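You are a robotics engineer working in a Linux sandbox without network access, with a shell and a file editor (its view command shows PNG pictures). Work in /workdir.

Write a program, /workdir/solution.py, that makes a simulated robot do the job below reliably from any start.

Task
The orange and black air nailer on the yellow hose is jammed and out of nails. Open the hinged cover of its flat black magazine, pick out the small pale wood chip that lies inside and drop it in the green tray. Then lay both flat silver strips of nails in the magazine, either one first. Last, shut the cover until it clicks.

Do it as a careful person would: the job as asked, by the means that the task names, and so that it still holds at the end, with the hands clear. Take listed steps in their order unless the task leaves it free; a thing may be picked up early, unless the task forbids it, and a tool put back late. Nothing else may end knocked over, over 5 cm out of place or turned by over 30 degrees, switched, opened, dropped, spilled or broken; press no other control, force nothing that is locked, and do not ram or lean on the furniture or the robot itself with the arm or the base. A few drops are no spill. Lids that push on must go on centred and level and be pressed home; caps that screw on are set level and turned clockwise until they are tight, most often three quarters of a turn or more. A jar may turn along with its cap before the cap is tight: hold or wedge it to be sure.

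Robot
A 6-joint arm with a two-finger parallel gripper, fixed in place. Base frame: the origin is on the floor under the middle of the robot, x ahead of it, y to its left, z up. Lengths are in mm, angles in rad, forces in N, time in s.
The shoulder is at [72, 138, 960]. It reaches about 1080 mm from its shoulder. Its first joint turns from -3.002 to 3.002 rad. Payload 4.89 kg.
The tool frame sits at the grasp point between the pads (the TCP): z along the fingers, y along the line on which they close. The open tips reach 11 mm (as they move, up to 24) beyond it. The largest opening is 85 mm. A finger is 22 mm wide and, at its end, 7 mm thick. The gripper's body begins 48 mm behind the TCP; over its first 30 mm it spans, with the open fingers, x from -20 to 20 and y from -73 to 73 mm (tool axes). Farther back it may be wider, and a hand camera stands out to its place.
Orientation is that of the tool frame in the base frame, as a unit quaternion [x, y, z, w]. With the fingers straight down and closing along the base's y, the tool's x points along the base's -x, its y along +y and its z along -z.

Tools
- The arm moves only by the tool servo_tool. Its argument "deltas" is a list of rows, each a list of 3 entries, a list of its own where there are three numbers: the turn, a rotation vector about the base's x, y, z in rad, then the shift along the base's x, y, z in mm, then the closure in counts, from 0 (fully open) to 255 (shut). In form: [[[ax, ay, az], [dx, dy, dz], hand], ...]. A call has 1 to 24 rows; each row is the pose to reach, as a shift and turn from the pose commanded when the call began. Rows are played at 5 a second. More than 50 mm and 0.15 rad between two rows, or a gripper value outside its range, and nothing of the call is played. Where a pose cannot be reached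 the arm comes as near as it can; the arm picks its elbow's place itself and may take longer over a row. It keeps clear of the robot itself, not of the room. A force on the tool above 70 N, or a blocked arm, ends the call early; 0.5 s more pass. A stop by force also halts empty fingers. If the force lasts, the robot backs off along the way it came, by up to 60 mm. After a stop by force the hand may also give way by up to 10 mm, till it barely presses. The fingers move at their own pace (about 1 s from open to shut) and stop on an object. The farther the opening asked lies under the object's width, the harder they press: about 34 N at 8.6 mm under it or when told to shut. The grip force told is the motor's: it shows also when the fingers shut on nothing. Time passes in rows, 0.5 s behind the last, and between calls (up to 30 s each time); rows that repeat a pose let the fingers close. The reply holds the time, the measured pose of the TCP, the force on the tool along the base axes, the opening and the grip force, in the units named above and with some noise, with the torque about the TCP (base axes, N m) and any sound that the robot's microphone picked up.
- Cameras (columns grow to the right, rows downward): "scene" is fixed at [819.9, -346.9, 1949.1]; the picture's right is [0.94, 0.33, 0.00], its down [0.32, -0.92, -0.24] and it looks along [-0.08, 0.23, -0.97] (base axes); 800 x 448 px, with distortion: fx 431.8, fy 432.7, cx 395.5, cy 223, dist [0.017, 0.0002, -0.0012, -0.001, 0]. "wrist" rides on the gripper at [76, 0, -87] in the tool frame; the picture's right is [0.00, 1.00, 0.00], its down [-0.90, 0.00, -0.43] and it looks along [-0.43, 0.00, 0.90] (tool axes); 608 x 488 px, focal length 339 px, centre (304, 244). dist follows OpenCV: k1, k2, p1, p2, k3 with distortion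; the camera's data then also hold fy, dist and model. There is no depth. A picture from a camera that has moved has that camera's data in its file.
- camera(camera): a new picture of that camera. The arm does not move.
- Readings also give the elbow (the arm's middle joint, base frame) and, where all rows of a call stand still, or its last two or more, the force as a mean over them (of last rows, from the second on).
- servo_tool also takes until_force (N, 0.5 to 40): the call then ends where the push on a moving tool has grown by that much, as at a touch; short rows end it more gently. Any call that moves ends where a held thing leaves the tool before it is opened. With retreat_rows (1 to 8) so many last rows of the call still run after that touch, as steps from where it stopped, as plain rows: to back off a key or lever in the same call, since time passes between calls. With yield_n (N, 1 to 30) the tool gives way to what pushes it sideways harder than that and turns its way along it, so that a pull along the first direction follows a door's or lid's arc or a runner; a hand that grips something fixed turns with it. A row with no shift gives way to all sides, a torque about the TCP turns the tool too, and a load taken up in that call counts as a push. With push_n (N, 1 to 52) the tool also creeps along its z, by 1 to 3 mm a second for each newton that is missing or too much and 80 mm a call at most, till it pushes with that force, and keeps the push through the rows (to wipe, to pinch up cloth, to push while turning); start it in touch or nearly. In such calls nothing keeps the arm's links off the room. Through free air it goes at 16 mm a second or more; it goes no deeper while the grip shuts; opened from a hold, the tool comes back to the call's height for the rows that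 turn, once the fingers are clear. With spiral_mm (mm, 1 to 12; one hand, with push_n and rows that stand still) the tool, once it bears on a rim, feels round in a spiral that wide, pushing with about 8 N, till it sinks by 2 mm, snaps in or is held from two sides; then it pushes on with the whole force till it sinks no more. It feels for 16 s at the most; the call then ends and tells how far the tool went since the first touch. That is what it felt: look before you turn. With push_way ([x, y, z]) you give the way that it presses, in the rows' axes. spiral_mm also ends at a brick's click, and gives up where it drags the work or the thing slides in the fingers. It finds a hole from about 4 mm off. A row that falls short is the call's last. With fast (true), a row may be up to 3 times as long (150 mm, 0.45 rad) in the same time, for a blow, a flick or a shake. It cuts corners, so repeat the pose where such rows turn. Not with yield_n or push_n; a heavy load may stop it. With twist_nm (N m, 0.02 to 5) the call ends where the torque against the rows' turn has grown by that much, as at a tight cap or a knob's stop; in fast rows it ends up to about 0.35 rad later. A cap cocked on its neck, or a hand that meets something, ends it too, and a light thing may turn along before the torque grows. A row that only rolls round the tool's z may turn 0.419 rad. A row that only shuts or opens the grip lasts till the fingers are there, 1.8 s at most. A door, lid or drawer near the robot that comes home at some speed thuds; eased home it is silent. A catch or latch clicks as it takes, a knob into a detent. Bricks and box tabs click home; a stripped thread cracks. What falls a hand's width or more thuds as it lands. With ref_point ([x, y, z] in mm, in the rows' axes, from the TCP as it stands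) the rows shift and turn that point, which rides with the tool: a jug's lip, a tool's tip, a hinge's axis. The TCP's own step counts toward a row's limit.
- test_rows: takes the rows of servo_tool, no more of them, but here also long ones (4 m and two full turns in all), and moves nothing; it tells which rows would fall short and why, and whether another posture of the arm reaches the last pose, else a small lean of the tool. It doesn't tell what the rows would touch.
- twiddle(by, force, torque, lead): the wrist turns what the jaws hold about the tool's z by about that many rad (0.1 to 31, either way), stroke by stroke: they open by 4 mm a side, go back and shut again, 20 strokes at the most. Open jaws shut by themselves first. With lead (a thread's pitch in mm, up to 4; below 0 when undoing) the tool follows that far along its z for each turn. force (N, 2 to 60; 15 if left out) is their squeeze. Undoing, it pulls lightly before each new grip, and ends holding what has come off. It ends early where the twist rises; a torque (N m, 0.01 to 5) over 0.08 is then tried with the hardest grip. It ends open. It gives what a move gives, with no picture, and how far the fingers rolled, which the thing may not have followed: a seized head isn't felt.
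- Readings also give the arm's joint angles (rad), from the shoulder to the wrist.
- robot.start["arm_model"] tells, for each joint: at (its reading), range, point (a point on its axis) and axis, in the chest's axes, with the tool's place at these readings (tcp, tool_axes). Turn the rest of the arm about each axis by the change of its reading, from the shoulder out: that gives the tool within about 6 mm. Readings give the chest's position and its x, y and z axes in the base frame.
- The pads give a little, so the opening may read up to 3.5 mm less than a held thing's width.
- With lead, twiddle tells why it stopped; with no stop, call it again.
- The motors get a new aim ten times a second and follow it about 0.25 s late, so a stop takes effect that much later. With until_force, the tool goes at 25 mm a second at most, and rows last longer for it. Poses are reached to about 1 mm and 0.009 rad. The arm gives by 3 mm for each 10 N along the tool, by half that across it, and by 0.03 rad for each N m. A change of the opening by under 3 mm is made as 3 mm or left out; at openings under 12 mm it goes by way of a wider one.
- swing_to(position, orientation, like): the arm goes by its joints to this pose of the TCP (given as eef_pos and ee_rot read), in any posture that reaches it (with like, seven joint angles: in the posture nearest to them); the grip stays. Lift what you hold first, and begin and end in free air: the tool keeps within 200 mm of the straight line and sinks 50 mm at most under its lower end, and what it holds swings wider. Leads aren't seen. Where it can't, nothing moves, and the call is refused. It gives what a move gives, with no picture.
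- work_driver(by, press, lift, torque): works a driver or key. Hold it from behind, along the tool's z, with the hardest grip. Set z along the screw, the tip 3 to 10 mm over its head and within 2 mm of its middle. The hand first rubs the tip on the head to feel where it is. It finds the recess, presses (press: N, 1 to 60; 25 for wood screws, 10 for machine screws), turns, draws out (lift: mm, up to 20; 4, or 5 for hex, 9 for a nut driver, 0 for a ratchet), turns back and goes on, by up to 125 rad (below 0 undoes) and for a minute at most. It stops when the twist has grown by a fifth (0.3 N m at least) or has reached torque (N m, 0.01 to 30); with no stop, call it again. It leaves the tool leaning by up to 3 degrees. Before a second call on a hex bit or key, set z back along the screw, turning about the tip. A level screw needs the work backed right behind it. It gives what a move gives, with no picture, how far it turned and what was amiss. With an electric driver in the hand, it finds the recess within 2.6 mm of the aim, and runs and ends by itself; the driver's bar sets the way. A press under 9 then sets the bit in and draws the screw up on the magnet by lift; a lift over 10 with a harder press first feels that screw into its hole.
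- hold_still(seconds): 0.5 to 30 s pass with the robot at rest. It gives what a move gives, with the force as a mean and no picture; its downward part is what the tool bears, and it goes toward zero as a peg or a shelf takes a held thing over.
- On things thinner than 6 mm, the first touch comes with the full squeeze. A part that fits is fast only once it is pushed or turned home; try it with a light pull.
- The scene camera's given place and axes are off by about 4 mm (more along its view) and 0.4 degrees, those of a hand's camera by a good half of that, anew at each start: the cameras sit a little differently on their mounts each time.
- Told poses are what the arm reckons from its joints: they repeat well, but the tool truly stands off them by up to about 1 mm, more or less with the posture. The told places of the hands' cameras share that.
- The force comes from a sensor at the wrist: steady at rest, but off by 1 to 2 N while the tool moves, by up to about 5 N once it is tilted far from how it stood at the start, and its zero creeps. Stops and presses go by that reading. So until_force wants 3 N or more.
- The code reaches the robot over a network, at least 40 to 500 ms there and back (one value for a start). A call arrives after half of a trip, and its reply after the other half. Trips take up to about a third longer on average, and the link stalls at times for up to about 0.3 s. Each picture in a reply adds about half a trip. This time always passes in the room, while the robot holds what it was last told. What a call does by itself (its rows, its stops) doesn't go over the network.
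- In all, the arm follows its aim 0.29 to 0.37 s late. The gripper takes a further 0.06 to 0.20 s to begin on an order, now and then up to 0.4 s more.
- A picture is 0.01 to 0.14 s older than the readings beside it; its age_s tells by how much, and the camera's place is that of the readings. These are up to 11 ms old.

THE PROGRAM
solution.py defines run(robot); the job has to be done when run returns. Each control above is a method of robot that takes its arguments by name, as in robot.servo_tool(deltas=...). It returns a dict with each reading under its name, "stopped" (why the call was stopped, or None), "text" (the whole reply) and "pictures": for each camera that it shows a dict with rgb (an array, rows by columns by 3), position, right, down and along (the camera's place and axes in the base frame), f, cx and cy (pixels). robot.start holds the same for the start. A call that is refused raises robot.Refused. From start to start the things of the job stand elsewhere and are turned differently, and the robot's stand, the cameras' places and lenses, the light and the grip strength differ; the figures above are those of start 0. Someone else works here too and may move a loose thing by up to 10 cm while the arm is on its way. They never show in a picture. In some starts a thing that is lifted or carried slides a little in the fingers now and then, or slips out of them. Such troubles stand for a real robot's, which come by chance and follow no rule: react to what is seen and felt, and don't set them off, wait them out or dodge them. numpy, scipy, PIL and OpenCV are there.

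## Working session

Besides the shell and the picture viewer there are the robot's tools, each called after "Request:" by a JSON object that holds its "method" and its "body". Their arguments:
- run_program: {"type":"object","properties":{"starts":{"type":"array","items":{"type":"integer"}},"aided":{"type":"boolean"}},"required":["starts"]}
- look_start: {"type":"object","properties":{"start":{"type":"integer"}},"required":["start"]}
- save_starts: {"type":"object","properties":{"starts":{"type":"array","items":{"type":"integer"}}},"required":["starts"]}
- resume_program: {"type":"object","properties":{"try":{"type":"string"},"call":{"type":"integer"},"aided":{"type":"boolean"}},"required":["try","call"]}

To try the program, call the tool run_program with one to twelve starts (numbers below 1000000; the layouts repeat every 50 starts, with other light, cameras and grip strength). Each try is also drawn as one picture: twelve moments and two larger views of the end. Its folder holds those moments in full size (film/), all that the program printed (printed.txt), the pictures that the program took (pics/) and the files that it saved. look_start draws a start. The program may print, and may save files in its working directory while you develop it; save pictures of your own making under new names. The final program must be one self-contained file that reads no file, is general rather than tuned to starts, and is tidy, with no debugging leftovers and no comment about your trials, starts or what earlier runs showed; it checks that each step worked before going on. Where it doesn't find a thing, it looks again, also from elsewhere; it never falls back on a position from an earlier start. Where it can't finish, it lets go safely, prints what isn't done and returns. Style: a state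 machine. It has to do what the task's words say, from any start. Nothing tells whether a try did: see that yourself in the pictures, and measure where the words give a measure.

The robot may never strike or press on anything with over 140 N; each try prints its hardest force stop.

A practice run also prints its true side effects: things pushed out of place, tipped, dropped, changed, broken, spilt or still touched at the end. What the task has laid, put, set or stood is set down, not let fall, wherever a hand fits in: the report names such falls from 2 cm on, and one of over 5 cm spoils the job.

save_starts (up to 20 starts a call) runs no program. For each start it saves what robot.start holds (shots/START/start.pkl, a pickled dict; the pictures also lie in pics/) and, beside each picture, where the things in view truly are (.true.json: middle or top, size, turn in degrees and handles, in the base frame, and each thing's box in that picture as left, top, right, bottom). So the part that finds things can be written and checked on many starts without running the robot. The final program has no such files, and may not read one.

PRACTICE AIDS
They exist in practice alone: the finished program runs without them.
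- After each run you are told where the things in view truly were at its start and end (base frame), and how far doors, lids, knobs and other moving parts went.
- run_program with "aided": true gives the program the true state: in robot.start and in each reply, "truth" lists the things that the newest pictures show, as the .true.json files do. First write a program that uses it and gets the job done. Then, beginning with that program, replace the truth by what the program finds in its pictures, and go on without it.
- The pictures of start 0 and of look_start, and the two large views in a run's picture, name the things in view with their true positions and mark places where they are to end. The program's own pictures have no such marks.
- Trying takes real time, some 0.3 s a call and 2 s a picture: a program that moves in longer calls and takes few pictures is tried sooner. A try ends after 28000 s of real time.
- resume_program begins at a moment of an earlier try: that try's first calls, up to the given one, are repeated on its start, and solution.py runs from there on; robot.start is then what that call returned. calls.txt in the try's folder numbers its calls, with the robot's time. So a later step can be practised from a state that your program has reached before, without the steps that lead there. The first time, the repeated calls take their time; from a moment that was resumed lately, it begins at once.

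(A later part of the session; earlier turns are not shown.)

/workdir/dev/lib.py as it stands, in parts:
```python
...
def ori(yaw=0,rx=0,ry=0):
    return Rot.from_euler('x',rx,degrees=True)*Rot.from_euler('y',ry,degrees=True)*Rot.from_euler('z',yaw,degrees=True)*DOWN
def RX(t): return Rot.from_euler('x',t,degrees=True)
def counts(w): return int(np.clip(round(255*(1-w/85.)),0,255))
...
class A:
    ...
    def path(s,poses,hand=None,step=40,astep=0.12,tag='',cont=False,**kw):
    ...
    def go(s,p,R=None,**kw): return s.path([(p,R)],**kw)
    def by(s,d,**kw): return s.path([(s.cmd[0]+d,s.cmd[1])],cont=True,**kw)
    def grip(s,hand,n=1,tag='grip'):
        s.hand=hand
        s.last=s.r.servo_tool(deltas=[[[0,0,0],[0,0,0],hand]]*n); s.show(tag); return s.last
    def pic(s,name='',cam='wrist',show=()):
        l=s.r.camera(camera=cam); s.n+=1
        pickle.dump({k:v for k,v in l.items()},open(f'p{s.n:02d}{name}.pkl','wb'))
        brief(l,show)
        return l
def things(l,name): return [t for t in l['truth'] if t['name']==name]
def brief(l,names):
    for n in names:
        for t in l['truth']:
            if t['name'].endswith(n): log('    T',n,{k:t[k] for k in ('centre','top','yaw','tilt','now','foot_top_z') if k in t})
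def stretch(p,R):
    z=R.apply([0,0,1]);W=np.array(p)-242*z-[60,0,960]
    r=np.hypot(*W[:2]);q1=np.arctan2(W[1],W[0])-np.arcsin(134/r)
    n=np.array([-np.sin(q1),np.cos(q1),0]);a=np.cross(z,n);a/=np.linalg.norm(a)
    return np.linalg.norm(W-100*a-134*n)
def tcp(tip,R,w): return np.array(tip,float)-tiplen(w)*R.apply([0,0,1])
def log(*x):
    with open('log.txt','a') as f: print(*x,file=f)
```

View /workdir/v/a.png

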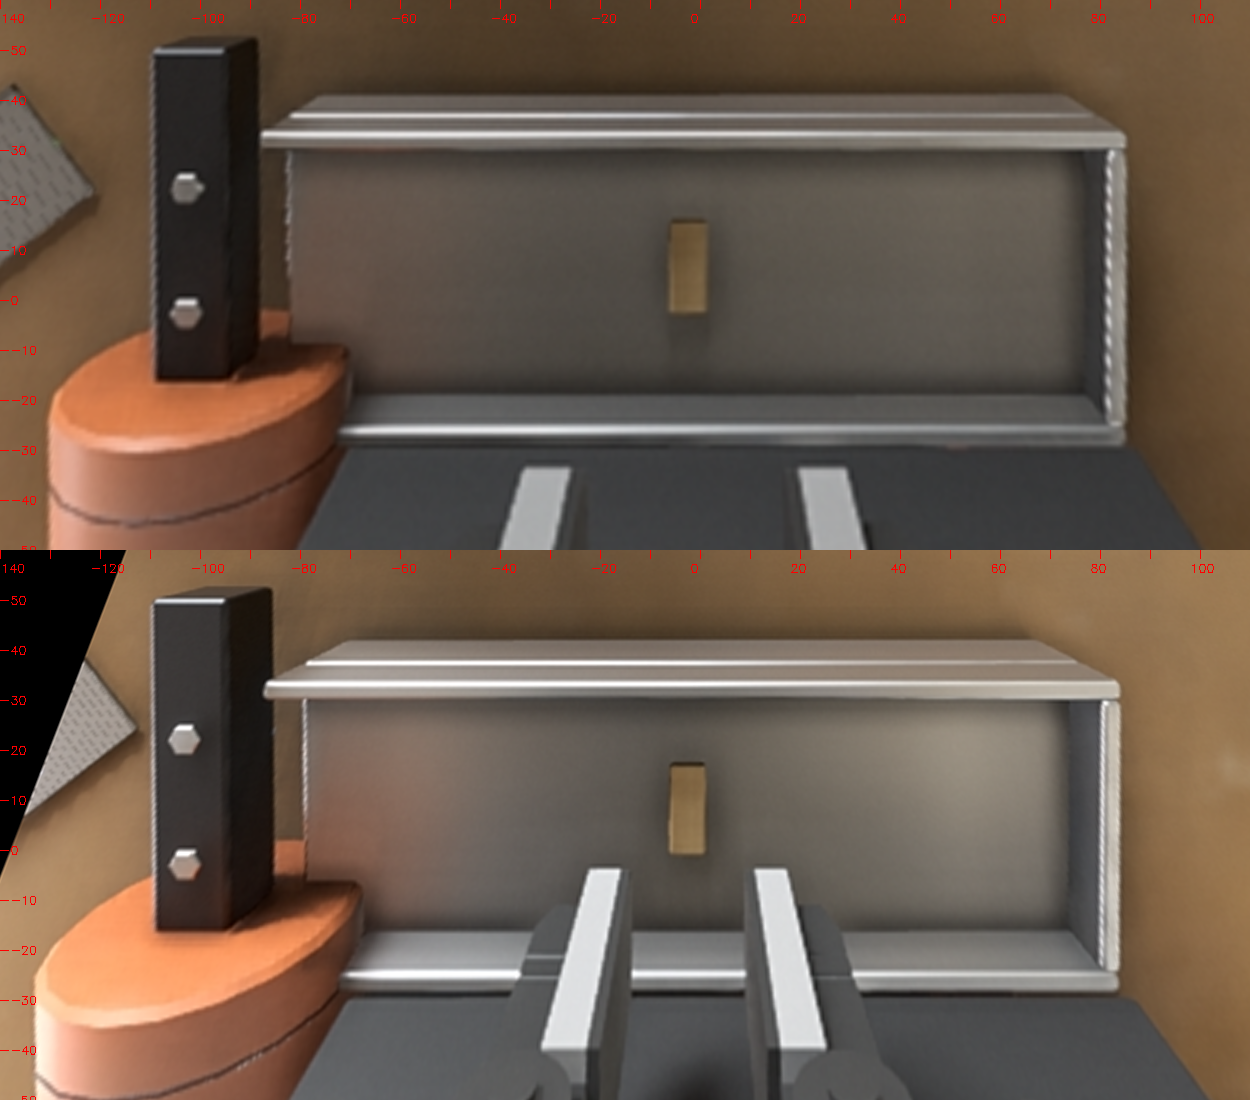

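```bash
cd /workdir; ls; ls dev runs; cat dev/lib.py; cat dev/geo.py; cat dev/mont.py
```

```text
dev
pics
runs
shots
solution.py
start0
summ.py
v
dev:
geo.py
kin.py
lib.py
mont.py
t1.py
t2.py
t3.py
t4.py
t5.py
t6.py
t7.py
t8.py

runs:
003_start0
004_start0
005_start0
006_start2
006_start3
006_start7
007_start2
008_start2
009_start2
010_start12
010_start3
010_start7
011_start7
import numpy as np, cv2, pickle
from scipy.spatial.transform import Rotation as Rot
np.set_printoptions(precision=1,suppress=True,linewidth=200)
DOWN=Rot.from_quat([0,1,0,0])
def ori(yaw=0,rx=0,ry=0):
    return Rot.from_euler('x',rx,degrees=True)*Rot.from_euler('y',ry,degrees=True)*Rot.from_euler('z',yaw,degrees=True)*DOWN
def RX(t): return Rot.from_euler('x',t,degrees=True)
def counts(w): return int(np.clip(round(255*(1-w/85.)),0,255))
def tiplen(w): return float(np.interp(w,[0,15,32,40,56,70,85],[24.3,24.4,23.7,22.7,20.1,16.5,11.3]))
STD={'stopped','text','time_s','eef_pos','ee_rot','wrist_force','moment','gripper_width','grasp_force','joint angles','elbow',"joints allow a turn about the tool's z of",'chest position','chest axes','truth','pictures','mean force','arm_model'}
class A:
    def __init__(s,robot,hand=0):
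        s.r=robot; s.last=robot.start; s.hand=hand; s.n=0; s.cmd=(s.p,s.R); s.M=np.zeros(3)
    @property
    def p(s): return np.array(s.last['eef_pos'],float)
    @property
    def R(s): return Rot.from_quat(s.last['ee_rot'])
    def show(s,tag=''):
        l=s.last
        extra=[x[:110] for x in l['text'].split('\n') if x.split(':')[0] not in STD]
        log(tag,'t',l['time_s'],'p',s.p-s.M,'err',s.p-s.cmd[0],np.degrees((s.R*s.cmd[1].inv()).as_rotvec()),'F',l.get('mean force',l['wrist_force']),'M',l['moment'],'w',l['gripper_width'],'g',l['grasp_force'],extra)
    def path(s,poses,hand=None,step=40,astep=0.12,tag='',cont=False,**kw):
        if hand is not None: s.hand=hand
        rows=[];p0,R0=s.cmd if cont else (s.p,s.R);p,R=p0,R0
        for q,Q in poses:
            q=np.array(q,float);Q=R if Q is None else Q
            rv=(Q*R.inv()).as_rotvec()
            n=max(1,int(np.ceil(max(np.linalg.norm(q-p)/step,np.linalg.norm(rv)/astep))))
            for i in range(1,n+1): rows.append((p+(q-p)*i/n,Rot.from_rotvec(rv*i/n)*R))
            p,R=q,Q
        while rows:
            part,rows=rows[:24],rows[24:]
            s.last=s.r.servo_tool(deltas=[[(Q*R0.inv()).as_rotvec().tolist(),(q-p0).tolist(),s.hand] for q,Q in part],**kw)
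            p0,R0=s.cmd=part[-1]
            if s.last['stopped']: s.cmd=(s.p,s.R); break
        s.show(tag); return s.last
    def go(s,p,R=None,**kw): return s.path([(p,R)],**kw)
    def by(s,d,**kw): return s.path([(s.cmd[0]+d,s.cmd[1])],cont=True,**kw)
    def grip(s,hand,n=1,tag='grip'):
        s.hand=hand
        s.last=s.r.servo_tool(deltas=[[[0,0,0],[0,0,0],hand]]*n); s.show(tag); return s.last
    def pic(s,name='',cam='wrist',show=()):
        l=s.r.camera(camera=cam); s.n+=1
        pickle.dump({k:v for k,v in l.items()},open(f'p{s.n:02d}{name}.pkl','wb'))
        brief(l,show)
        return l
def things(l,name): return [t for t in l['truth'] if t['name']==name]
def brief(l,names):
    for n in names:
        for t in l['truth']:
            if t['name'].endswith(n): log('    T',n,{k:t[k] for k in ('centre','top','yaw','tilt','now','foot_top_z') if k in t})
def stretch(p,R):
    z=R.apply([0,0,1]);W=np.array(p)-242*z-[60,0,960]
    r=np.hypot(*W[:2]);q1=np.arctan2(W[1],W[0])-np.arcsin(134/r)
    n=np.array([-np.sin(q1),np.cos(q1),0]);a=np.cross(z,n);a/=np.linalg.norm(a)
    return np.linalg.norm(W-100*a-134*n)
def tcp(tip,R,w): return np.array(tip,float)-tiplen(w)*R.apply([0,0,1])
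def log(*x):
    with open('log.txt','a') as f: print(*x,file=f)
import json,numpy as np,cv2
np.set_printoptions(precision=1,suppress=True,linewidth=200)
def load(path):
    c=json.load(open(path[:-4]+'.json')); c={k:(np.array(v,float) if isinstance(v,list) else v) for k,v in c.items()}
    c['rgb']=cv2.imread(path)[:,:,::-1].copy(); return c
def ray(c,u,v): 
    d=c['along']+c['right']*(u-c['cx'])/c['f']+c['down']*(v-c['cy'])/c['f']; return d/np.linalg.norm(d)
def onplane(c,u,v,z,ax=2):
    d=ray(c,u,v); return c['position']+d*(z-c['position'][ax])/d[ax]
def tri(obs):
    A=np.zeros((3,3));b=np.zeros(3)
    for c,u,v in obs:
        d=ray(c,u,v);P=np.eye(3)-np.outer(d,d);A+=P;b+=P@c['position']
    return np.linalg.solve(A,b)
def proj(c,P):
    d=np.asarray(P,float)-c['position'];z=d@c['along']
    return np.stack([c['cx']+c['f']*(d@c['right'])/z,c['cy']+c['f']*(d@c['down'])/z],-1)
import sys,cv2,numpy as np
out=sys.argv[1]; cols=int(sys.argv[2]); sc=float(sys.argv[3]); fs=sys.argv[4:]
ims=[cv2.imread(f) for f in fs]
H=max(i.shape[0] for i in ims);W=max(i.shape[1] for i in ims)
g=lambda i:(255*(i/255.)**0.7).astype(np.uint8)
ims=[cv2.copyMakeBorder(g(i),0,H-i.shape[0],0,W-i.shape[1],0) for i in ims]
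while len(ims)%cols: ims.append(np.zeros_like(ims[0]))
m=np.vstack([np.hstack(ims[i:i+cols]) for i in range(0,len(ims),cols)])
cv2.imwrite(out,cv2.resize(m,None,fx=sc,fy=sc,interpolation=cv2.INTER_CUBIC if sc>1 else cv2.INTER_AREA))
```

```bash
cd /workdir; cat dev/t3.py; echo ------; cat dev/t4.py; echo ------; cat dev/t8.py
```

```text
def run(robot):
    a=A(robot)
    M=np.array(things(robot.start,'nailer magazine')[0]['top']); a.M=M
    a.path([(M+[-100,0,200],ori(0)),(M+[-30,0,160],ori(0))]); a.pic()
    a.go(M+[0,30,140],ori(90),hand=counts(58)); a.pic()
    R0=ori(90,-55)
    T=M+[10,22.5,32]; z=R0.apply([0,0,1]); P=T-22.7*z
    a.path([(P-40*z,R0)]); a.pic()
    a.path([(P,R0)],step=10)
    a.grip(255,3)
    H=M+[0,-32,18]
    def arc(t): return (H+RX(t).apply(P-H),RX(t)*R0)
    for t in (1,2,3,4,5,7):
        l=a.path([arc(t)]*3,tag=f'arc{t}',cont=True); brief(l,['cover'])
    l=a.path([arc(t) for t in range(10,51,4)]+[arc(50)]*2,tag=f'arc50',cont=True); brief(l,['cover','magazine'])
    a.grip(counts(58),3)
    p,R=arc(50); a.go(p-40*R.apply([0,0,1]),R,step=15)
    a.pic(show=['cover','chip'])
    # push upright with the shut fingers
    R1=ori(0,-50,-20)
    a.go(M+[-20,40,150],ori(0),hand=255)
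    z=R1.apply([0,0,1])
    tip=lambda t,r: H+[-10,0,0]+RX(t).apply([0,r,-9])
    a.go(tip(50,50)+[0,35,10]-24.3*z,R1); a.pic(show=['cover','chip'])
    a.go(tip(45,50)-24.3*z,R1,step=10)
    for t in (60,75,85,92,96,100,104,108):
        l=a.path([(tip(t,50)-24.3*z,R1)]*3,step=5,cont=True,tag=f'push{t}'); brief(l,['cover'])
        if things(l,'nailer magazine cover')[0]['now']>94.5: break
    a.by([0,30,20])
    a.go(M+[0,10,130],ori(-90),hand=counts(22)); a.pic(show=['cover','chip','magazine'])
------
def run(robot):
    a=A(robot)
    l=a.pic(); S=robot.camera(camera='scene')
    M=np.array(things(l,'nailer magazine')[0]['top']); a.M=M
    C=np.array(things(l,'wood chip')[0]['centre']); C[2]=900
    R=ori(-90)
    a.go(tcp(C+[0,0,40],R,20),R,hand=counts(20)); a.pic()
    a.go(tcp(C+[0,0,6],R,20),R,step=15)
    a.by([0,0,-12],step=2,until_force=3,tag='touch')
    a.by([0,0,0.5])
    a.grip(255,3); a.pic(show=['chip'])
    a.by([0,0,30],step=10); a.pic(show=['chip'])
    a.by([0,20,60]); 
    tr=np.array(things(S,'sorting tray')[0]['centre']); rad=tr[:2]-[60,0]; rad/=np.linalg.norm(rad); az=np.degrees(np.arctan2(rad[1],rad[0]))
    T=np.array([*(tr[:2]-15*rad),893])
    for tilt in range(0,50,3):
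        R=Rot.from_rotvec(np.radians(tilt)*np.array([rad[1],-rad[0],0]))*ori(az-150)
        if stretch(tcp(T+[0,0,70],R,8),R)<805: break
    print('tilt',tilt)
    a.go(tcp(T+[0,0,70],R,8),R); a.pic(show=['chip'])
    a.go(tcp(T+[0,0,10],R,8),R,step=20)
    a.by([0,0,-20],step=3,until_force=3,tag='touch'); a.pic(show=['chip'])
    a.by([0,0,2]); a.grip(counts(25),3)
    a.go(tcp(T+[0,0,70],R,8),R); a.pic(show=['chip'])
    a.go(M+[-80,20,170],ori(0),hand=counts(46))
    for i,st in enumerate(things(S,'brad strip')):
        c=np.array(st['centre']); c[2]=880; yaw=(st['yaw']+90+90)%180-90; R=ori(yaw)
        a.go(c+[0,0,170],R,hand=counts(44)); a.pic(show=['strip'])
        a.go(tcp(c+[0,0,70],R,44),R); a.pic()
        a.go(tcp(c+[0,0,6],R,44),R,step=20)
        a.by([0,0,-12],step=2,until_force=3,tag='touch')
        a.by([0,0,1.0])
        a.grip(counts(29),3); a.pic(show=['strip'])
        a.by([0,0,30],step=10); a.pic(show=['strip'])
        a.by([0,0,120])
        R=ori(0,-25); z=R.apply([0,0,1])
        a.go(tcp(M+[0,10,125],ori(0),32),ori(0)); a.pic(show=['strip'])
        a.go(tcp(M+[0,5,60],R,32),R); a.pic(show=['strip'])
        a.go(tcp(M+[0,-4.5,28],R,32),R,step=10); a.pic(show=['strip'])
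        a.by([0,0,-25],step=2,until_force=3,tag='touch'); a.pic(show=['strip','cover','magazine'])
        a.by([0,0,1]); a.grip(counts(36),3); a.pic(show=['strip','cover','magazine'])
        a.by([0,3,15],step=5)
        a.by([0,20,50]); a.pic(show=['strip','cover','magazine'])
        a.go(M+[-60,10,160],ori(0))
    R=ori(0,0,-10); H=M+[-35,-32,18]
    a.go(tcp(H+[0,-30,100],R,0),R,hand=255)
    tip=lambda t,r,h: H+RX(t).apply([0,r,h])
    a.go(tcp(tip(95,52,20),R,0),R,step=15); a.pic(show=['cover'])
    for t in (95,85,75,60,45,30,20,10,5):
        h=2+7*np.sin(np.radians(t))
        l=a.path([(tcp(tip(t,52,h),R,0),R)]*2,step=6,cont=True,tag=f'push{t}'); brief(l,['cover'])
    l=a.by([0,0,-12],step=1,until_force=15,tag='press'); brief(l,['cover']); print(l['text'])
    a.by([0,0,100]); a.pic(show=['strip','cover','magazine'])
------
def run(robot):
    a=A(robot,0); M=np.array(things(robot.start,'nailer magazine')[0]['top']); a.M=M
    S=things(robot.start,'brad strip')
    st=min(S,key=lambda t:t['centre'][1])
    a.go(np.array(st['centre'])+[0,0,170],ori(0),hand=counts(40))
    def strip(pic=False):
        l=robot.camera(camera='wrist') if pic else a.last
        s=min(things(l,'brad strip'),key=lambda t:np.linalg.norm(np.array(t['centre'])-a.p)); log('   S',np.array(s['centre'])-M,s['yaw'],s['tilt']); return s
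    st=strip(True)
    def pinch(pitch=15):
        c=np.array(st['centre']); c[2]=880; yaw=(st['yaw']+90+90)%180-90; R=ori(yaw)*Rot.from_euler('y',-pitch,degrees=True)
        corner=min((np.array([s*11,0,tiplen(32)]) for s in (-1,1)),key=lambda v:R.apply(v)[2])
        P=c-R.apply(corner)
        a.go(P+[0,0,25],R,hand=counts(40)); a.go(P+[0,0,3],R,step=10)
        a.by([0,0,-12],step=2,until_force=3,tag='touch'); a.grip(counts(27),3); return a.p,R,yaw
    p0,R,yaw=pinch()
    a.by([0,0,15],step=5); a.last=robot.hold_still(seconds=10); a.show('held')
    for i in range(5): a.by([0,0,25],step=10,tag='up')
    a.by([0,-60,0],step=20,tag='side'); a.by([0,60,0],step=20,tag='side')
    a.go(p0+[0,0,15],R,tag='down'); strip()
    for r in (5,10,15,20,25,30):
        Q=ori(yaw)*Rot.from_euler('x',r,degrees=True)*ori(yaw).inv()
        a.go(p0+[0,0,20],Q*R,astep=.02,tag=f'roll{r}'); strip()
    a.go(p0+[0,0,3],R); a.grip(counts(40),2); a.by([0,0,25]); st=strip()
    # slide over the edge
    c=np.array(st['centre']); c[2]=880; yaw=(st['yaw']+90+90)%180-90; R=ori(yaw)
    a.go(tcp(c+[0,0,8],R,16),R,step=20,hand=counts(16))
    a.by([0,0,-12],step=2,until_force=3,tag='touch'); a.by([0,0,-3])
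    a.path([(np.array([M[0]-240+16,c[1],a.cmd[0][2]]),ori(0))],step=5,astep=.05,cont=True)
    a.by([0,0,40]); a.pic(); st=strip()
    c=np.array(st['centre']); c[2]=880; yaw=(st['yaw']+90+90)%180-90; R=ori(yaw)
    g=c+ori(yaw).apply([35,0,0])
    a.go(tcp(g+[0,0,20],R,42),R,hand=counts(42)); a.go(tcp(g+[0,0,-3],R,32),R,step=5,until_force=4); a.pic()
    a.grip(counts(27),3); a.by([0,0,15],step=5); a.pic(); strip()
    a.by([80,0,10],step=20); p0=a.p
    for r in (10,20,30,-30,0):
        Q=ori(yaw)*Rot.from_euler('x',r,degrees=True)*ori(yaw).inv()
        a.go(p0,Q*R,tag=f'roll{r}'); strip()
    a.by([0,0,100]); a.by([0,0,-100]); strip(); a.pic()
    a.by([0,0,-30],step=3,until_force=3);strip(); a.grip(counts(40),2); a.by([0,0,25]); st=strip()
```

View /workdir/start0/pics/000_scene.png

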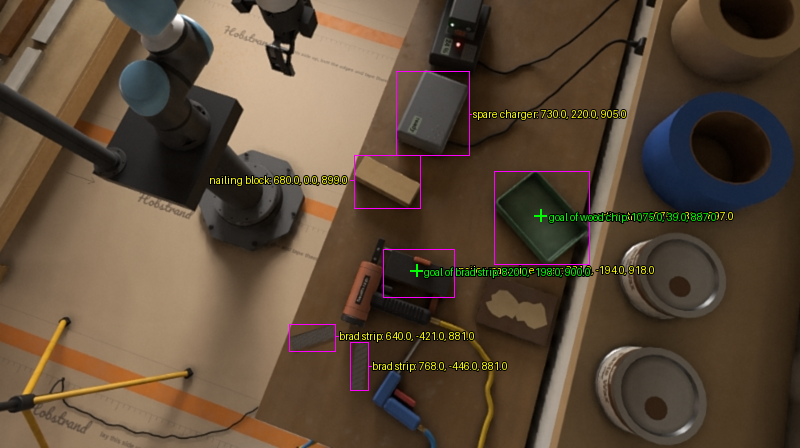

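```bash
cd /workdir; cat summ.py; python summ.py 2>/dev/null | head -60; ls shots/0 shots/0/pics; cat shots/0/pics/*scene.true.json | head -c 3500
```

```text
import json,pickle,glob,numpy as np,cv2
for s in range(30):
    t=json.load(open(f'shots/{s}/pics/000_scene.true.json'))
    d=pickle.load(open(f'shots/{s}/start.pkl','rb'))
    T={}
    for th in t['things']: T.setdefault(th['name'],[]).append(th)
    m=T['nailer magazine'][0]; M=np.array(m['top'])
    rel=lambda th:(np.array(th['centre'])[:2]-M[:2]).astype(int).tolist()+[int(th['yaw'])]
    print(s,'mag',M.astype(int).tolist(),m['yaw'],'tray',[rel(x) for x in T.get('sorting tray',[])],'strips',[rel(x) for x in T.get('brad strip',[])],'eef',np.round(d['eef_pos']).astype(int).tolist(),np.round(d['ee_rot'],2).tolist(),'f',d['pictures']['scene']['f'],d['pictures']['wrist']['f'], d['pictures']['scene']['rgb'].shape[:2],d['pictures']['wrist']['rgb'].shape[:2])
names={}
for s in range(30):
  for c in('scene','wrist'):
    t=json.load(open(f'shots/{s}/pics/000_{c}.true.json'))
    M=[np.array(th['top']) for th in json.load(open(f'shots/{s}/pics/000_scene.true.json'))['things'] if th['name']=='nailer magazine'][0]
    for th in t['things']:
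        if 'centre' in th and th['name'] not in('brad strip','sorting tray'): names.setdefault(th['name'],set()).add((tuple((np.array(th['centre'])-[M[0],M[1],0]).tolist()),tuple(th.get('size',[])),th.get('yaw')))
for k,v in names.items(): print(k,v)
0 mag [820, -198, 900] 90.0 tray [[255, 237, -33]] strips [[-52, -248, -166], [-180, -223, 126]] eef [462, 100, 1196] [0.0, 1.0, 0.0, 0.0] f 431.8 338.6 (448, 800) (488, 608)
1 mag [820, -148, 900] 90.0 tray [[252, 198, -165]] strips [[-218, -237, -167], [-81, -256, 79]] eef [532, 176, 1183] [0.0, 1.0, 0.0, 0.0] f 438.1 338.6 (448, 800) (488, 608)
2 mag [870, -198, 900] 90.0 tray [[207, 246, 160]] strips [[-193, -9, 128], [-170, -257, -90]] eef [543, -140, 1164] [0.0, 1.0, 0.0, 0.0] f 441.6 338.6 (448, 800) (488, 608)
3 mag [770, -198, 900] 90.0 tray [[86, 181, 5]] strips [[-169, -257, 146], [-201, -85, 97]] eef [621, -87, 1149] [0.0, 1.0, 0.0, -0.0] f 598.6 338.6 (448, 800) (488, 608)
4 mag [870, -148, 900] 90.0 tray [[204, 227, 126]] strips [[-71, -203, 103], [-195, -144, -84]] eef [282, -358, 1214] [0.0, 1.0, 0.0, 0.0] f 464.1 338.6 (448, 800) (488, 608)
5 mag [820, -148, 900] 90.0 tray [[143, 225, 74]] strips [[-191, -120, 150], [-213, -322, 7]] eef [551, -100, 1172] [0.0, 1.0, 0.0, 0.0] f 563.1 338.6 (448, 800) (488, 608)
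6 mag [570, -298, 900] 90.0 tray [[282, 223, 72]] strips [[-196, -86, 113], [-93, -292, 92]] eef [499, -262, 1199] [0.0, 1.0, 0.0, 0.0] f 598.6 338.6 (448, 800) (488, 608)
7 mag [570, -398, 900] 90.0 tray [[255, 223, -144]] strips [[-130, -217, 91], [-206, -136, -15]] eef [306, -512, 1156] [0.0, 1.0, 0.0, 0.0] f 598.6 338.6 (448, 800) (488, 608)
8 mag [820, -198, 900] 90.0 tray [[260, 230, 88]] strips [[-187, -87, -141], [-191, -257, -39]] eef [474, 6, 1228] [0.0, 1.0, 0.0, 0.0] f 440.9 338.6 (448, 800) (488, 608)
9 mag [820, -98, 900] 90.0 tray [[248, 197, 97]] strips [[-203, -67, -47], [-211, -316, -177]] eef [564, 148, 1134] [0.0, 1.0, 0.0, 0.0] f 590.7 338.6 (448, 800) (488, 608)
10 mag [770, -148, 900] 90.0 tray [[217, 191, -90]] strips [[-195, -134, 39], [-86, -274, 120]] eef [512, -229, 1178] [0.0, 1.0, 0.0, 0.0] f 591.6 338.6 (448, 800) (488, 608)
11 mag [770, -148, 900] 90.0 tray [[140, 198, -75]] strips [[-106, -256, -129], [-198, -104, -32]] eef [495, -263, 1179] [0.0, 1.0, 0.0, 0.0] f 598.6 338.6 (448, 800) (488, 608)
12 mag [820, -98, 900] 90.0 tray [[171, 225, -146]] strips [[-198, -95, 13], [-138, -289, 87]] eef [558, 53, 1145] [0.0, 1.0, 0.0, 0.0] f 454.1 338.6 (448, 800) (488, 608)
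13 mag [770, -198, 900] 90.0 tray [[159, 239, -155]] strips [[-201, -104, 174], [-87, -231, -167]] eef [560, -21, 1198] [0.0, 1.0, 0.0, 0.0] f 436.3 338.6 (448, 800) (488, 608)
14 mag [820, -198, 900] 90.0 tray [[165, 234, -172]] strips [[-220, 12, -12], [-49, -260, -168]] eef [489, -331, 1164] [0.0, 1.0, 0.0, 0.0] f 386.5 338.6 (448, 800) (488, 608)
15 mag [820, -198, 900] 90.0 tray [[163, 253, -2]] strips [[-191, -80, -141], [-162, -234, -44]] eef [259, -447, 1154] [0.0, 1.0, 0.0, 0.0] f 598.6 338.6 (448, 800) (488, 608)
16 mag [820, -148, 900] 90.0 tray [[137, 171, -166]] strips [[-170, -212, -88], [-136, -274, 89]] eef [538, 155, 1188] [0.0, 1.0, 0.0, 0.0] f 598.6 338.6 (448, 800) (488, 608)
17 mag [820, -198, 900] 90.0 tray [[178, 207, 74]] strips [[-226, -385, -178], [-210, -116, 154]] eef [418, -373, 1173] [0.0, 1.0, 0.0, 0.0] f 385.8 338.6 (448, 800) (488, 608)
18 mag [820, -198, 900] 90.0 tray [[209, 205, 11]] strips [[-71, -235, -85], [-219, -138, 177]] eef [359, -309, 1210] [0.0, 1.0, 0.0, 0.0] f 598.6 338.6 (448, 800) (488, 608)
19 mag [770, -198, 900] 90.0 tray [[150, 182, 178]] strips [[-69, -255, 14], [-205, -180, 30]] eef [426, 208, 1213] [0.0, 1.0, 0.0, 0.0] f 598.6 338.6 (448, 800) (488, 608)
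20 mag [870, -198, 900] 90.0 tray [[191, 200, 80]] strips [[-196, -78, 137], [-141, -272, -52]] eef [505, -243, 1183] [0.0, 1.0, 0.0, 0.0] f 418.7 338.6 (448, 800) (488, 608)
21 mag [770, -148, 900] 90.0 tray [[111, 239, -172]] strips [[-198, -130, 53], [-170, -257, -90]] eef [449, 280, 1180] [0.0, 1.0, 0.0, 0.0] f 372.0 338.6 (448, 800) (488, 608)
22 mag [870, -148, 900] 90.0 tray [[183, 217, -105]] strips [[-198, -186, -45], [-122, -258, -87]] eef [538, -157, 1130] [0.0, 1.0, 0.0, 0.0] f 409.1 338.6 (448, 800) (488, 608)
23 mag [820, -148, 900] 90.0 tray [[184, 204, -139]] strips [[-123, -258, 62], [-31, -265, 2]] eef [448, 278, 1140] [0.0, 1.0, 0.0, 0.0] f 527.8 338.6 (448, 800) (488, 608)
24 mag [770, -198, 900] 90.0 tray [[183, 206, 157]] strips [[-201, -125, 109], [-140, -275, -89]] eef [578, 89, 1160] [-0.0, 1.0, 0.0, 0.0] f 359.9 338.6 (448, 800) (488, 608)
25 mag [820, -148, 900] 90.0 tray [[133, 222, 120]] strips [[-208, -173, -171], [-92, -276, 67]] eef [545, -4, 1169] [-0.0, 1.0, 0.0, 0.0] f 549.6 338.6 (448, 800) (488, 608)
26 mag [770, -98, 900] 90.0 tray [[206, 214, 98]] strips [[-169, -187, 3], [-58, -259, -158]] eef [443, 171, 1220] [-0.0, 1.0, 0.0, 0.0] f 450.7 338.6 (448, 800) (488, 608)
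27 mag [870, -148, 900] 90.0 tray [[119, 227, 12]] strips [[-203, -152, 4], [-170, -257, -90]] eef [520, -84, 1156] [0.0, 1.0, 0.0, 0.0] f 445.6 338.6 (448, 800) (488, 608)
28 mag [820, -148, 900] 90.0 tray [[218, 216, 98]] strips [[-126, -269, 137], [-188, -33, -147]] eef [528, -7, 1176] [0.0, 1.0, 0.0, 0.0] f 440.8 338.6 (448, 800) (488, 608)
29 mag [820, -98, 900] 90.0 tray [[126, 224, 12]] strips [[-121, -209, -108], [-170, -257, -90]] eef [549, -113, 1204] [0.0, 1.0, 0.0, 0.0] f 463.4 338.6 (448, 800) (488, 608)
nailer magazine cover {((11.0, 4.0, 918.0), (), None)}
nailing block {((-140.0, 198.0, 899.0), (160.0, 60.0, 38.0), -10.0)}
spare charger {((-90.0, 418.0, 905.0), (200.0, 130.0, 50.0), -94.0)}
bench charger battery gauge button {((-69.0, 643.0, 970.0), (), None)}
brad nailer trigger {((-50.0, -60.0, 910.0), (), None)}
brad nailer {((-17.0, -56.0, 909.0), (213.0, 224.0, 59.0), 90.0)}
wax tin {((240.0, -9.0, 1520.0), (80.0, 80.0, 40.0), -89.0)}
blow gun {((91.0, -237.0, 892.0), (180.0, 136.0, 24.0), 75.0)}
battery pack {((-92.0, 701.0, 960.0), (114.0, 76.0, 58.0), -87.0)}
battery charger {((-90.0, 668.0, 905.0), (200.0, 130.0, 50.0), -87.0)}
spare charger cord {((148.0, 491.0, 971.0), (), None)}
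shots/0:
pics
start.pkl

shots/0/pics:
000_scene.json
000_scene.png
000_scene.true.json
000_wrist.json
000_wrist.png
000_wrist.true.json
{"time_s": 0.0, "things": [{"name": "nailer magazine cover", "centre": [831.0, -194.0, 918.0], "handles": [[830.0, -170.0, 929.0]], "moves": "turns", "axis": [1.0, 0.0, 0.0], "pivot": [820.0, -230.0, 918.0], "now": -0.0, "shut_open": [0.0, 95.0], "box": [383, 249, 454, 297]}, {"name": "sorting tray", "centre": [1075.0, 39.0, 897.0], "size": [200.0, 140.0, 35.0], "yaw": -33.0, "tilt": 0, "foot_top_z": [880.0, 915.0], "box": [494, 171, 589, 264]}, {"name": "brad strip", "centre": [768.0, -446.0, 881.0], "size": [32.0, 105.0, 2.0], "yaw": -166.0, "tilt": 0, "foot_top_z": [880.0, 882.0], "box": [350, 342, 368, 390]}, {"name": "nailer magazine", "top": [820.0, -198.0, 900.0], "size": [54.0, 160.0], "yaw": 90.0}, {"name": "brad strip", "centre": [640.0, -421.0, 881.0], "size": [32.0, 105.0, 2.0], "yaw": 126.0, "tilt": 0, "foot_top_z": [880.0, 882.0], "box": [289, 324, 335, 351]}, {"name": "nailing block", "centre": [680.0, 0.0, 899.0], "size": [160.0, 60.0, 38.0], "yaw": -10.0, "tilt": 0, "foot_top_z": [880.0, 918.0], "box": [354, 155, 420, 208]}, {"name": "spare charger", "centre": [730.0, 220.0, 905.0], "size": [200.0, 130.0, 50.0], "yaw": -94.0, "tilt": 0, "foot_top_z": [880.0, 930.0], "box": [396, 71, 469, 155]}]}
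```

```bash
cd /workdir; cat > dev/t9.py <<'EOF'
def run(robot):
    a=A(robot)
    M=np.array(things(robot.start,'nailer magazine')[0]['top']); a.M=M
    S=robot.start
    a.go(M+[-60,0,210],ori(0)); a.pic()
    a.go(M+[0,-20,150],ori(-90)); a.pic()
    a.go(M+[-20,0,150],ori(0)); a.pic()
    a.go(M+[0,20,150],ori(90),hand=counts(58)); a.pic()
    R0=ori(90,-55)
    T=M+[10,22.5,32]; z=R0.apply([0,0,1]); P=T-22.7*z
    a.path([(P-40*z,R0)]); a.pic()
    a.path([(P,R0)],step=10)
    a.grip(255,3)
    H=M+[0,-32,18]
    def arc(t): return (H+RX(t).apply(P-H),RX(t)*R0)
    l=a.path([arc(t) for t in (1,2,3,4,5,7,*range(10,51,4),50,50)],tag=f'arc50',cont=True); brief(l,['cover','magazine'])
    a.grip(counts(58),3)
    p,R=arc(50); a.go(p-40*R.apply([0,0,1]),R,step=15)
    a.pic(show=['cover','chip'])
    R1=ori(90,-55); z=R1.apply([0,0,1])
    # upper corner of the shut tips
    tip=lambda t,r,h: H+[10,0,0]+RX(t).apply([0,r,h])-R1.apply([11,0,24.3])
    a.go(tip(50,54,-3)+[0,40,15],R1,hand=255); a.pic(show=['cover','chip'])
    a.go(tip(42,54,-3),R1,step=10)
    for t in (50,60,75,85,92,96,100,104):
        l=a.path([(tip(t,54,-3),R1)]*3,step=5,cont=True,tag=f'push{t}'); brief(l,['cover'])
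        if things(l,'nailer magazine cover')[0]['now']>94.5: break
    a.by([0,40,30])
    a.go(M+[0,30,140],ori(90),hand=counts(20)); a.pic(show=['cover','chip','magazine'])
    a.go(M+[-20,10,140],ori(0)); a.pic()
    a.go(M+[0,10,140],ori(-90)); l=a.pic()
    C=np.array(things(l,'wood chip')[0]['centre']); C[2]=900
    R=ori(-90)
    a.go(tcp(C+[0,0,40],R,20),R,hand=counts(20)); a.pic()
    a.go(tcp(C+[0,0,6],R,20),R,step=15)
    a.by([0,0,-12],step=2,until_force=3,tag='touch')
    a.by([0,0,0.5])
    a.grip(255,3)
    a.by([0,0,30],step=10); a.pic(show=['chip'])
    a.by([0,40,30]); 
    tr=np.array(things(S,'sorting tray')[0]['centre']); rad=tr[:2]-[60,0]; rad/=np.linalg.norm(rad); az=np.degrees(np.arctan2(rad[1],rad[0]))
    T=np.array([*(tr[:2]-15*rad),893])
    for tilt in range(0,50,3):
        R=Rot.from_rotvec(np.radians(tilt)*np.array([rad[1],-rad[0],0]))*ori(az-150)
        if stretch(tcp(T+[0,0,70],R,8),R)<805: break
    a.go(tcp(T+[0,0,70],R,8),R); a.pic(show=['chip'])
    a.go(tcp(T+[0,0,10],R,8),R,step=20)
    a.by([0,0,-20],step=3,until_force=3,tag='touch')
    a.by([0,0,2]); a.grip(counts(25),3)
    a.go(tcp(T+[0,0,70],R,8),R); a.pic(show=['chip'])
    a.go(M+[-80,20,170],ori(0),hand=counts(46))
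    a.go(M+[-130,-200,260],ori(0)); a.pic()
    def strip(near,l=None):
        l=l or a.last
        s=min(things(l,'brad strip'),key=lambda t:np.linalg.norm(np.array(t['centre'])-near)); log('   S',np.array(s['centre'])-M,s['yaw'],s['tilt'],s['foot_top_z']); return s
    for i,st in enumerate(sorted(things(S,'brad strip'),key=lambda t:t['centre'][0])):
        c=np.array(st['centre']); c[2]=880; yaw=(st['yaw']+180)%180-90; R=ori(yaw)
        a.go(c+[0,0,150],R,hand=counts(16)); st=strip(c,a.pic())
        c=np.array(st['centre']); c[2]=880; yaw=(st['yaw']+180)%180-90; R=ori(yaw)
        a.go(tcp(c+[0,0,50],R,16),R); a.pic()
        a.go(tcp(c+[0,0,8],R,16),R,step=20)
        a.by([0,0,-12],step=2,until_force=3,tag='touch'); a.by([0,0,-3])
        goal=np.array([M[0]-240+16,c[1],a.cmd[0][2]])
        a.path([(goal,ori(0))],step=5,astep=.05,cont=True)
        a.by([0,0,70],hand=counts(42)); a.by([0,0,0]); st=strip(goal,a.pic())
        c=np.array(st['centre']); c[2]=880; yaw=(st['yaw']+180)%180-90; R=ori(yaw)
        g=c+ori(yaw).apply([-36,0,0])
        if g[0]>c[0]: g=2*c-g
        a.go(tcp(g+[0,0,20],R,42),R); a.go(tcp(g+[0,0,-3],R,32),R,step=5,until_force=4); a.pic()
        a.grip(counts(27),3); a.by([0,0,15],step=5); a.pic(); strip(a.p)
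        a.path([(a.p+[30,0,45],ori(0)),(M+[-190,100,70],ori(0)),(M+[-36,80,70],ori(0))]); a.pic(); strip(a.p)
        R=ori(0,-25)
        a.go(tcp(M+[-36,5,45],R,32),R); a.pic(show=['cover']); strip(a.p)
        a.go(tcp(M+[-36,-4.5,28],R,32),R,step=10); a.pic(show=['cover']); strip(a.p)
        a.by([0,0,-25],step=2,until_force=3,tag='touch'); a.pic(show=['cover','magazine']); strip(a.p)
        a.by([0,0,1]); a.grip(counts(36),3); a.pic(show=['cover','magazine']); strip(a.p)
        a.by([0,3,15],step=5); strip(a.p)
        a.by([0,20,50]); a.pic(show=['strip','cover','magazine'])
        a.go(M+[-20,10,140],ori(0)); a.pic()
    R=ori(0,0,-10); H=M+[-35,-32,18]
    a.go(tcp(H+[0,-30,100],R,0),R,hand=255)
    tip=lambda t,r,h: H+RX(t).apply([0,r,h])
    a.go(tcp(tip(95,52,20),R,0),R,step=15); a.pic(show=['cover'])
    for t in (95,85,75,60,45,30,20,10,5):
        h=2+7*np.sin(np.radians(t))
        l=a.path([(tcp(tip(t,52,h),R,0),R)]*2,step=6,cont=True,tag=f'push{t}'); brief(l,['cover'])
    l=a.by([0,0,-12],step=1,until_force=15,tag='press'); brief(l,['cover'])
    a.by([0,0,100]); a.pic(show=['strip','cover','magazine'])
EOF
cat dev/lib.py dev/t9.py > solution.py
```

```text
(no output)
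```

Request:
{"method": "run_program", "body": {"starts": [12], "aided": true}}

```text
start 12: the program ran to its end; ended at 239 s after 134 calls; force stops 0; side effects: none; picture: runs/012_start12/film.png
truly, at the start (base frame, mm): nailer magazine cover middle [831.0, -94.0, 918.0], turned to -0.0 degrees (shut 0.0, open 95.0); sorting tray middle [991.0, 127.0, 897.0], turned -146.0 degrees; brad strip middle [622.0, -193.0, 881.0], turned 13.0 degrees; nailer magazine top [820.0, -98.0, 900.0], turned 90.0 degrees; brad strip middle [682.0, -387.0, 881.0], turned 87.0 degrees; nailing block middle [680.0, 100.0, 899.0], turned -10.0 degrees; brad nailer trigger middle [770.0, -158.0, 910.0], slid to -0.0 (shut 0.0, open 6.0); brad nailer middle [803.0, -154.0, 909.0], turned 90.0 degrees; spare charger middle [730.0, 320.0, 905.0], turned -94.0 degrees
truly, at the end (base frame, mm): nailer magazine cover middle [831.0, -92.0, 918.0], turned to -0.0 degrees (shut 0.0, open 95.0); wood chip middle [976.0, 125.0, 885.0], turned -143.0 degrees; sorting tray middle [991.0, 127.0, 897.0], turned -146.0 degrees; brad strip middle [604.0, -195.0, 881.0], turned 30.0 degrees; nailer magazine top [820.0, -96.0, 900.0], turned 90.0 degrees; brad nailer trigger middle [770.0, -157.0, 910.0], slid to -0.0 (shut 0.0, open 6.0); brad nailer middle [803.0, -152.0, 909.0], turned 90.0 degrees; nailing block middle [680.0, 100.0, 899.0], turned -10.0 degrees; walnut panel middle [1080.0, -100.0, 889.0], turned 0.0 degrees; blow gun trigger middle [891.0, -375.0, 892.0], slid to -0.0 (shut 0.0, open 8.0); blow gun middle [911.0, -335.0, 892.0], turned 75.0 degrees; spare charger middle [730.0, 320.0, 905.0], turned -94.0 degrees
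truly, parts that move: nailer magazine cover turns from 0 (shut) to 95 (open) degrees: -0 at the start, -0 to 95 on the way, -0 at the end; brad nailer trigger slides from 0 (shut) to 6 (open) mm: -0 at the start, -0 to -0 on the way, -0 at the end; blow gun trigger slides from 0 (shut) to 8 (open) mm: -0 at the start, -0 to -0 on the way, -0 at the end
```

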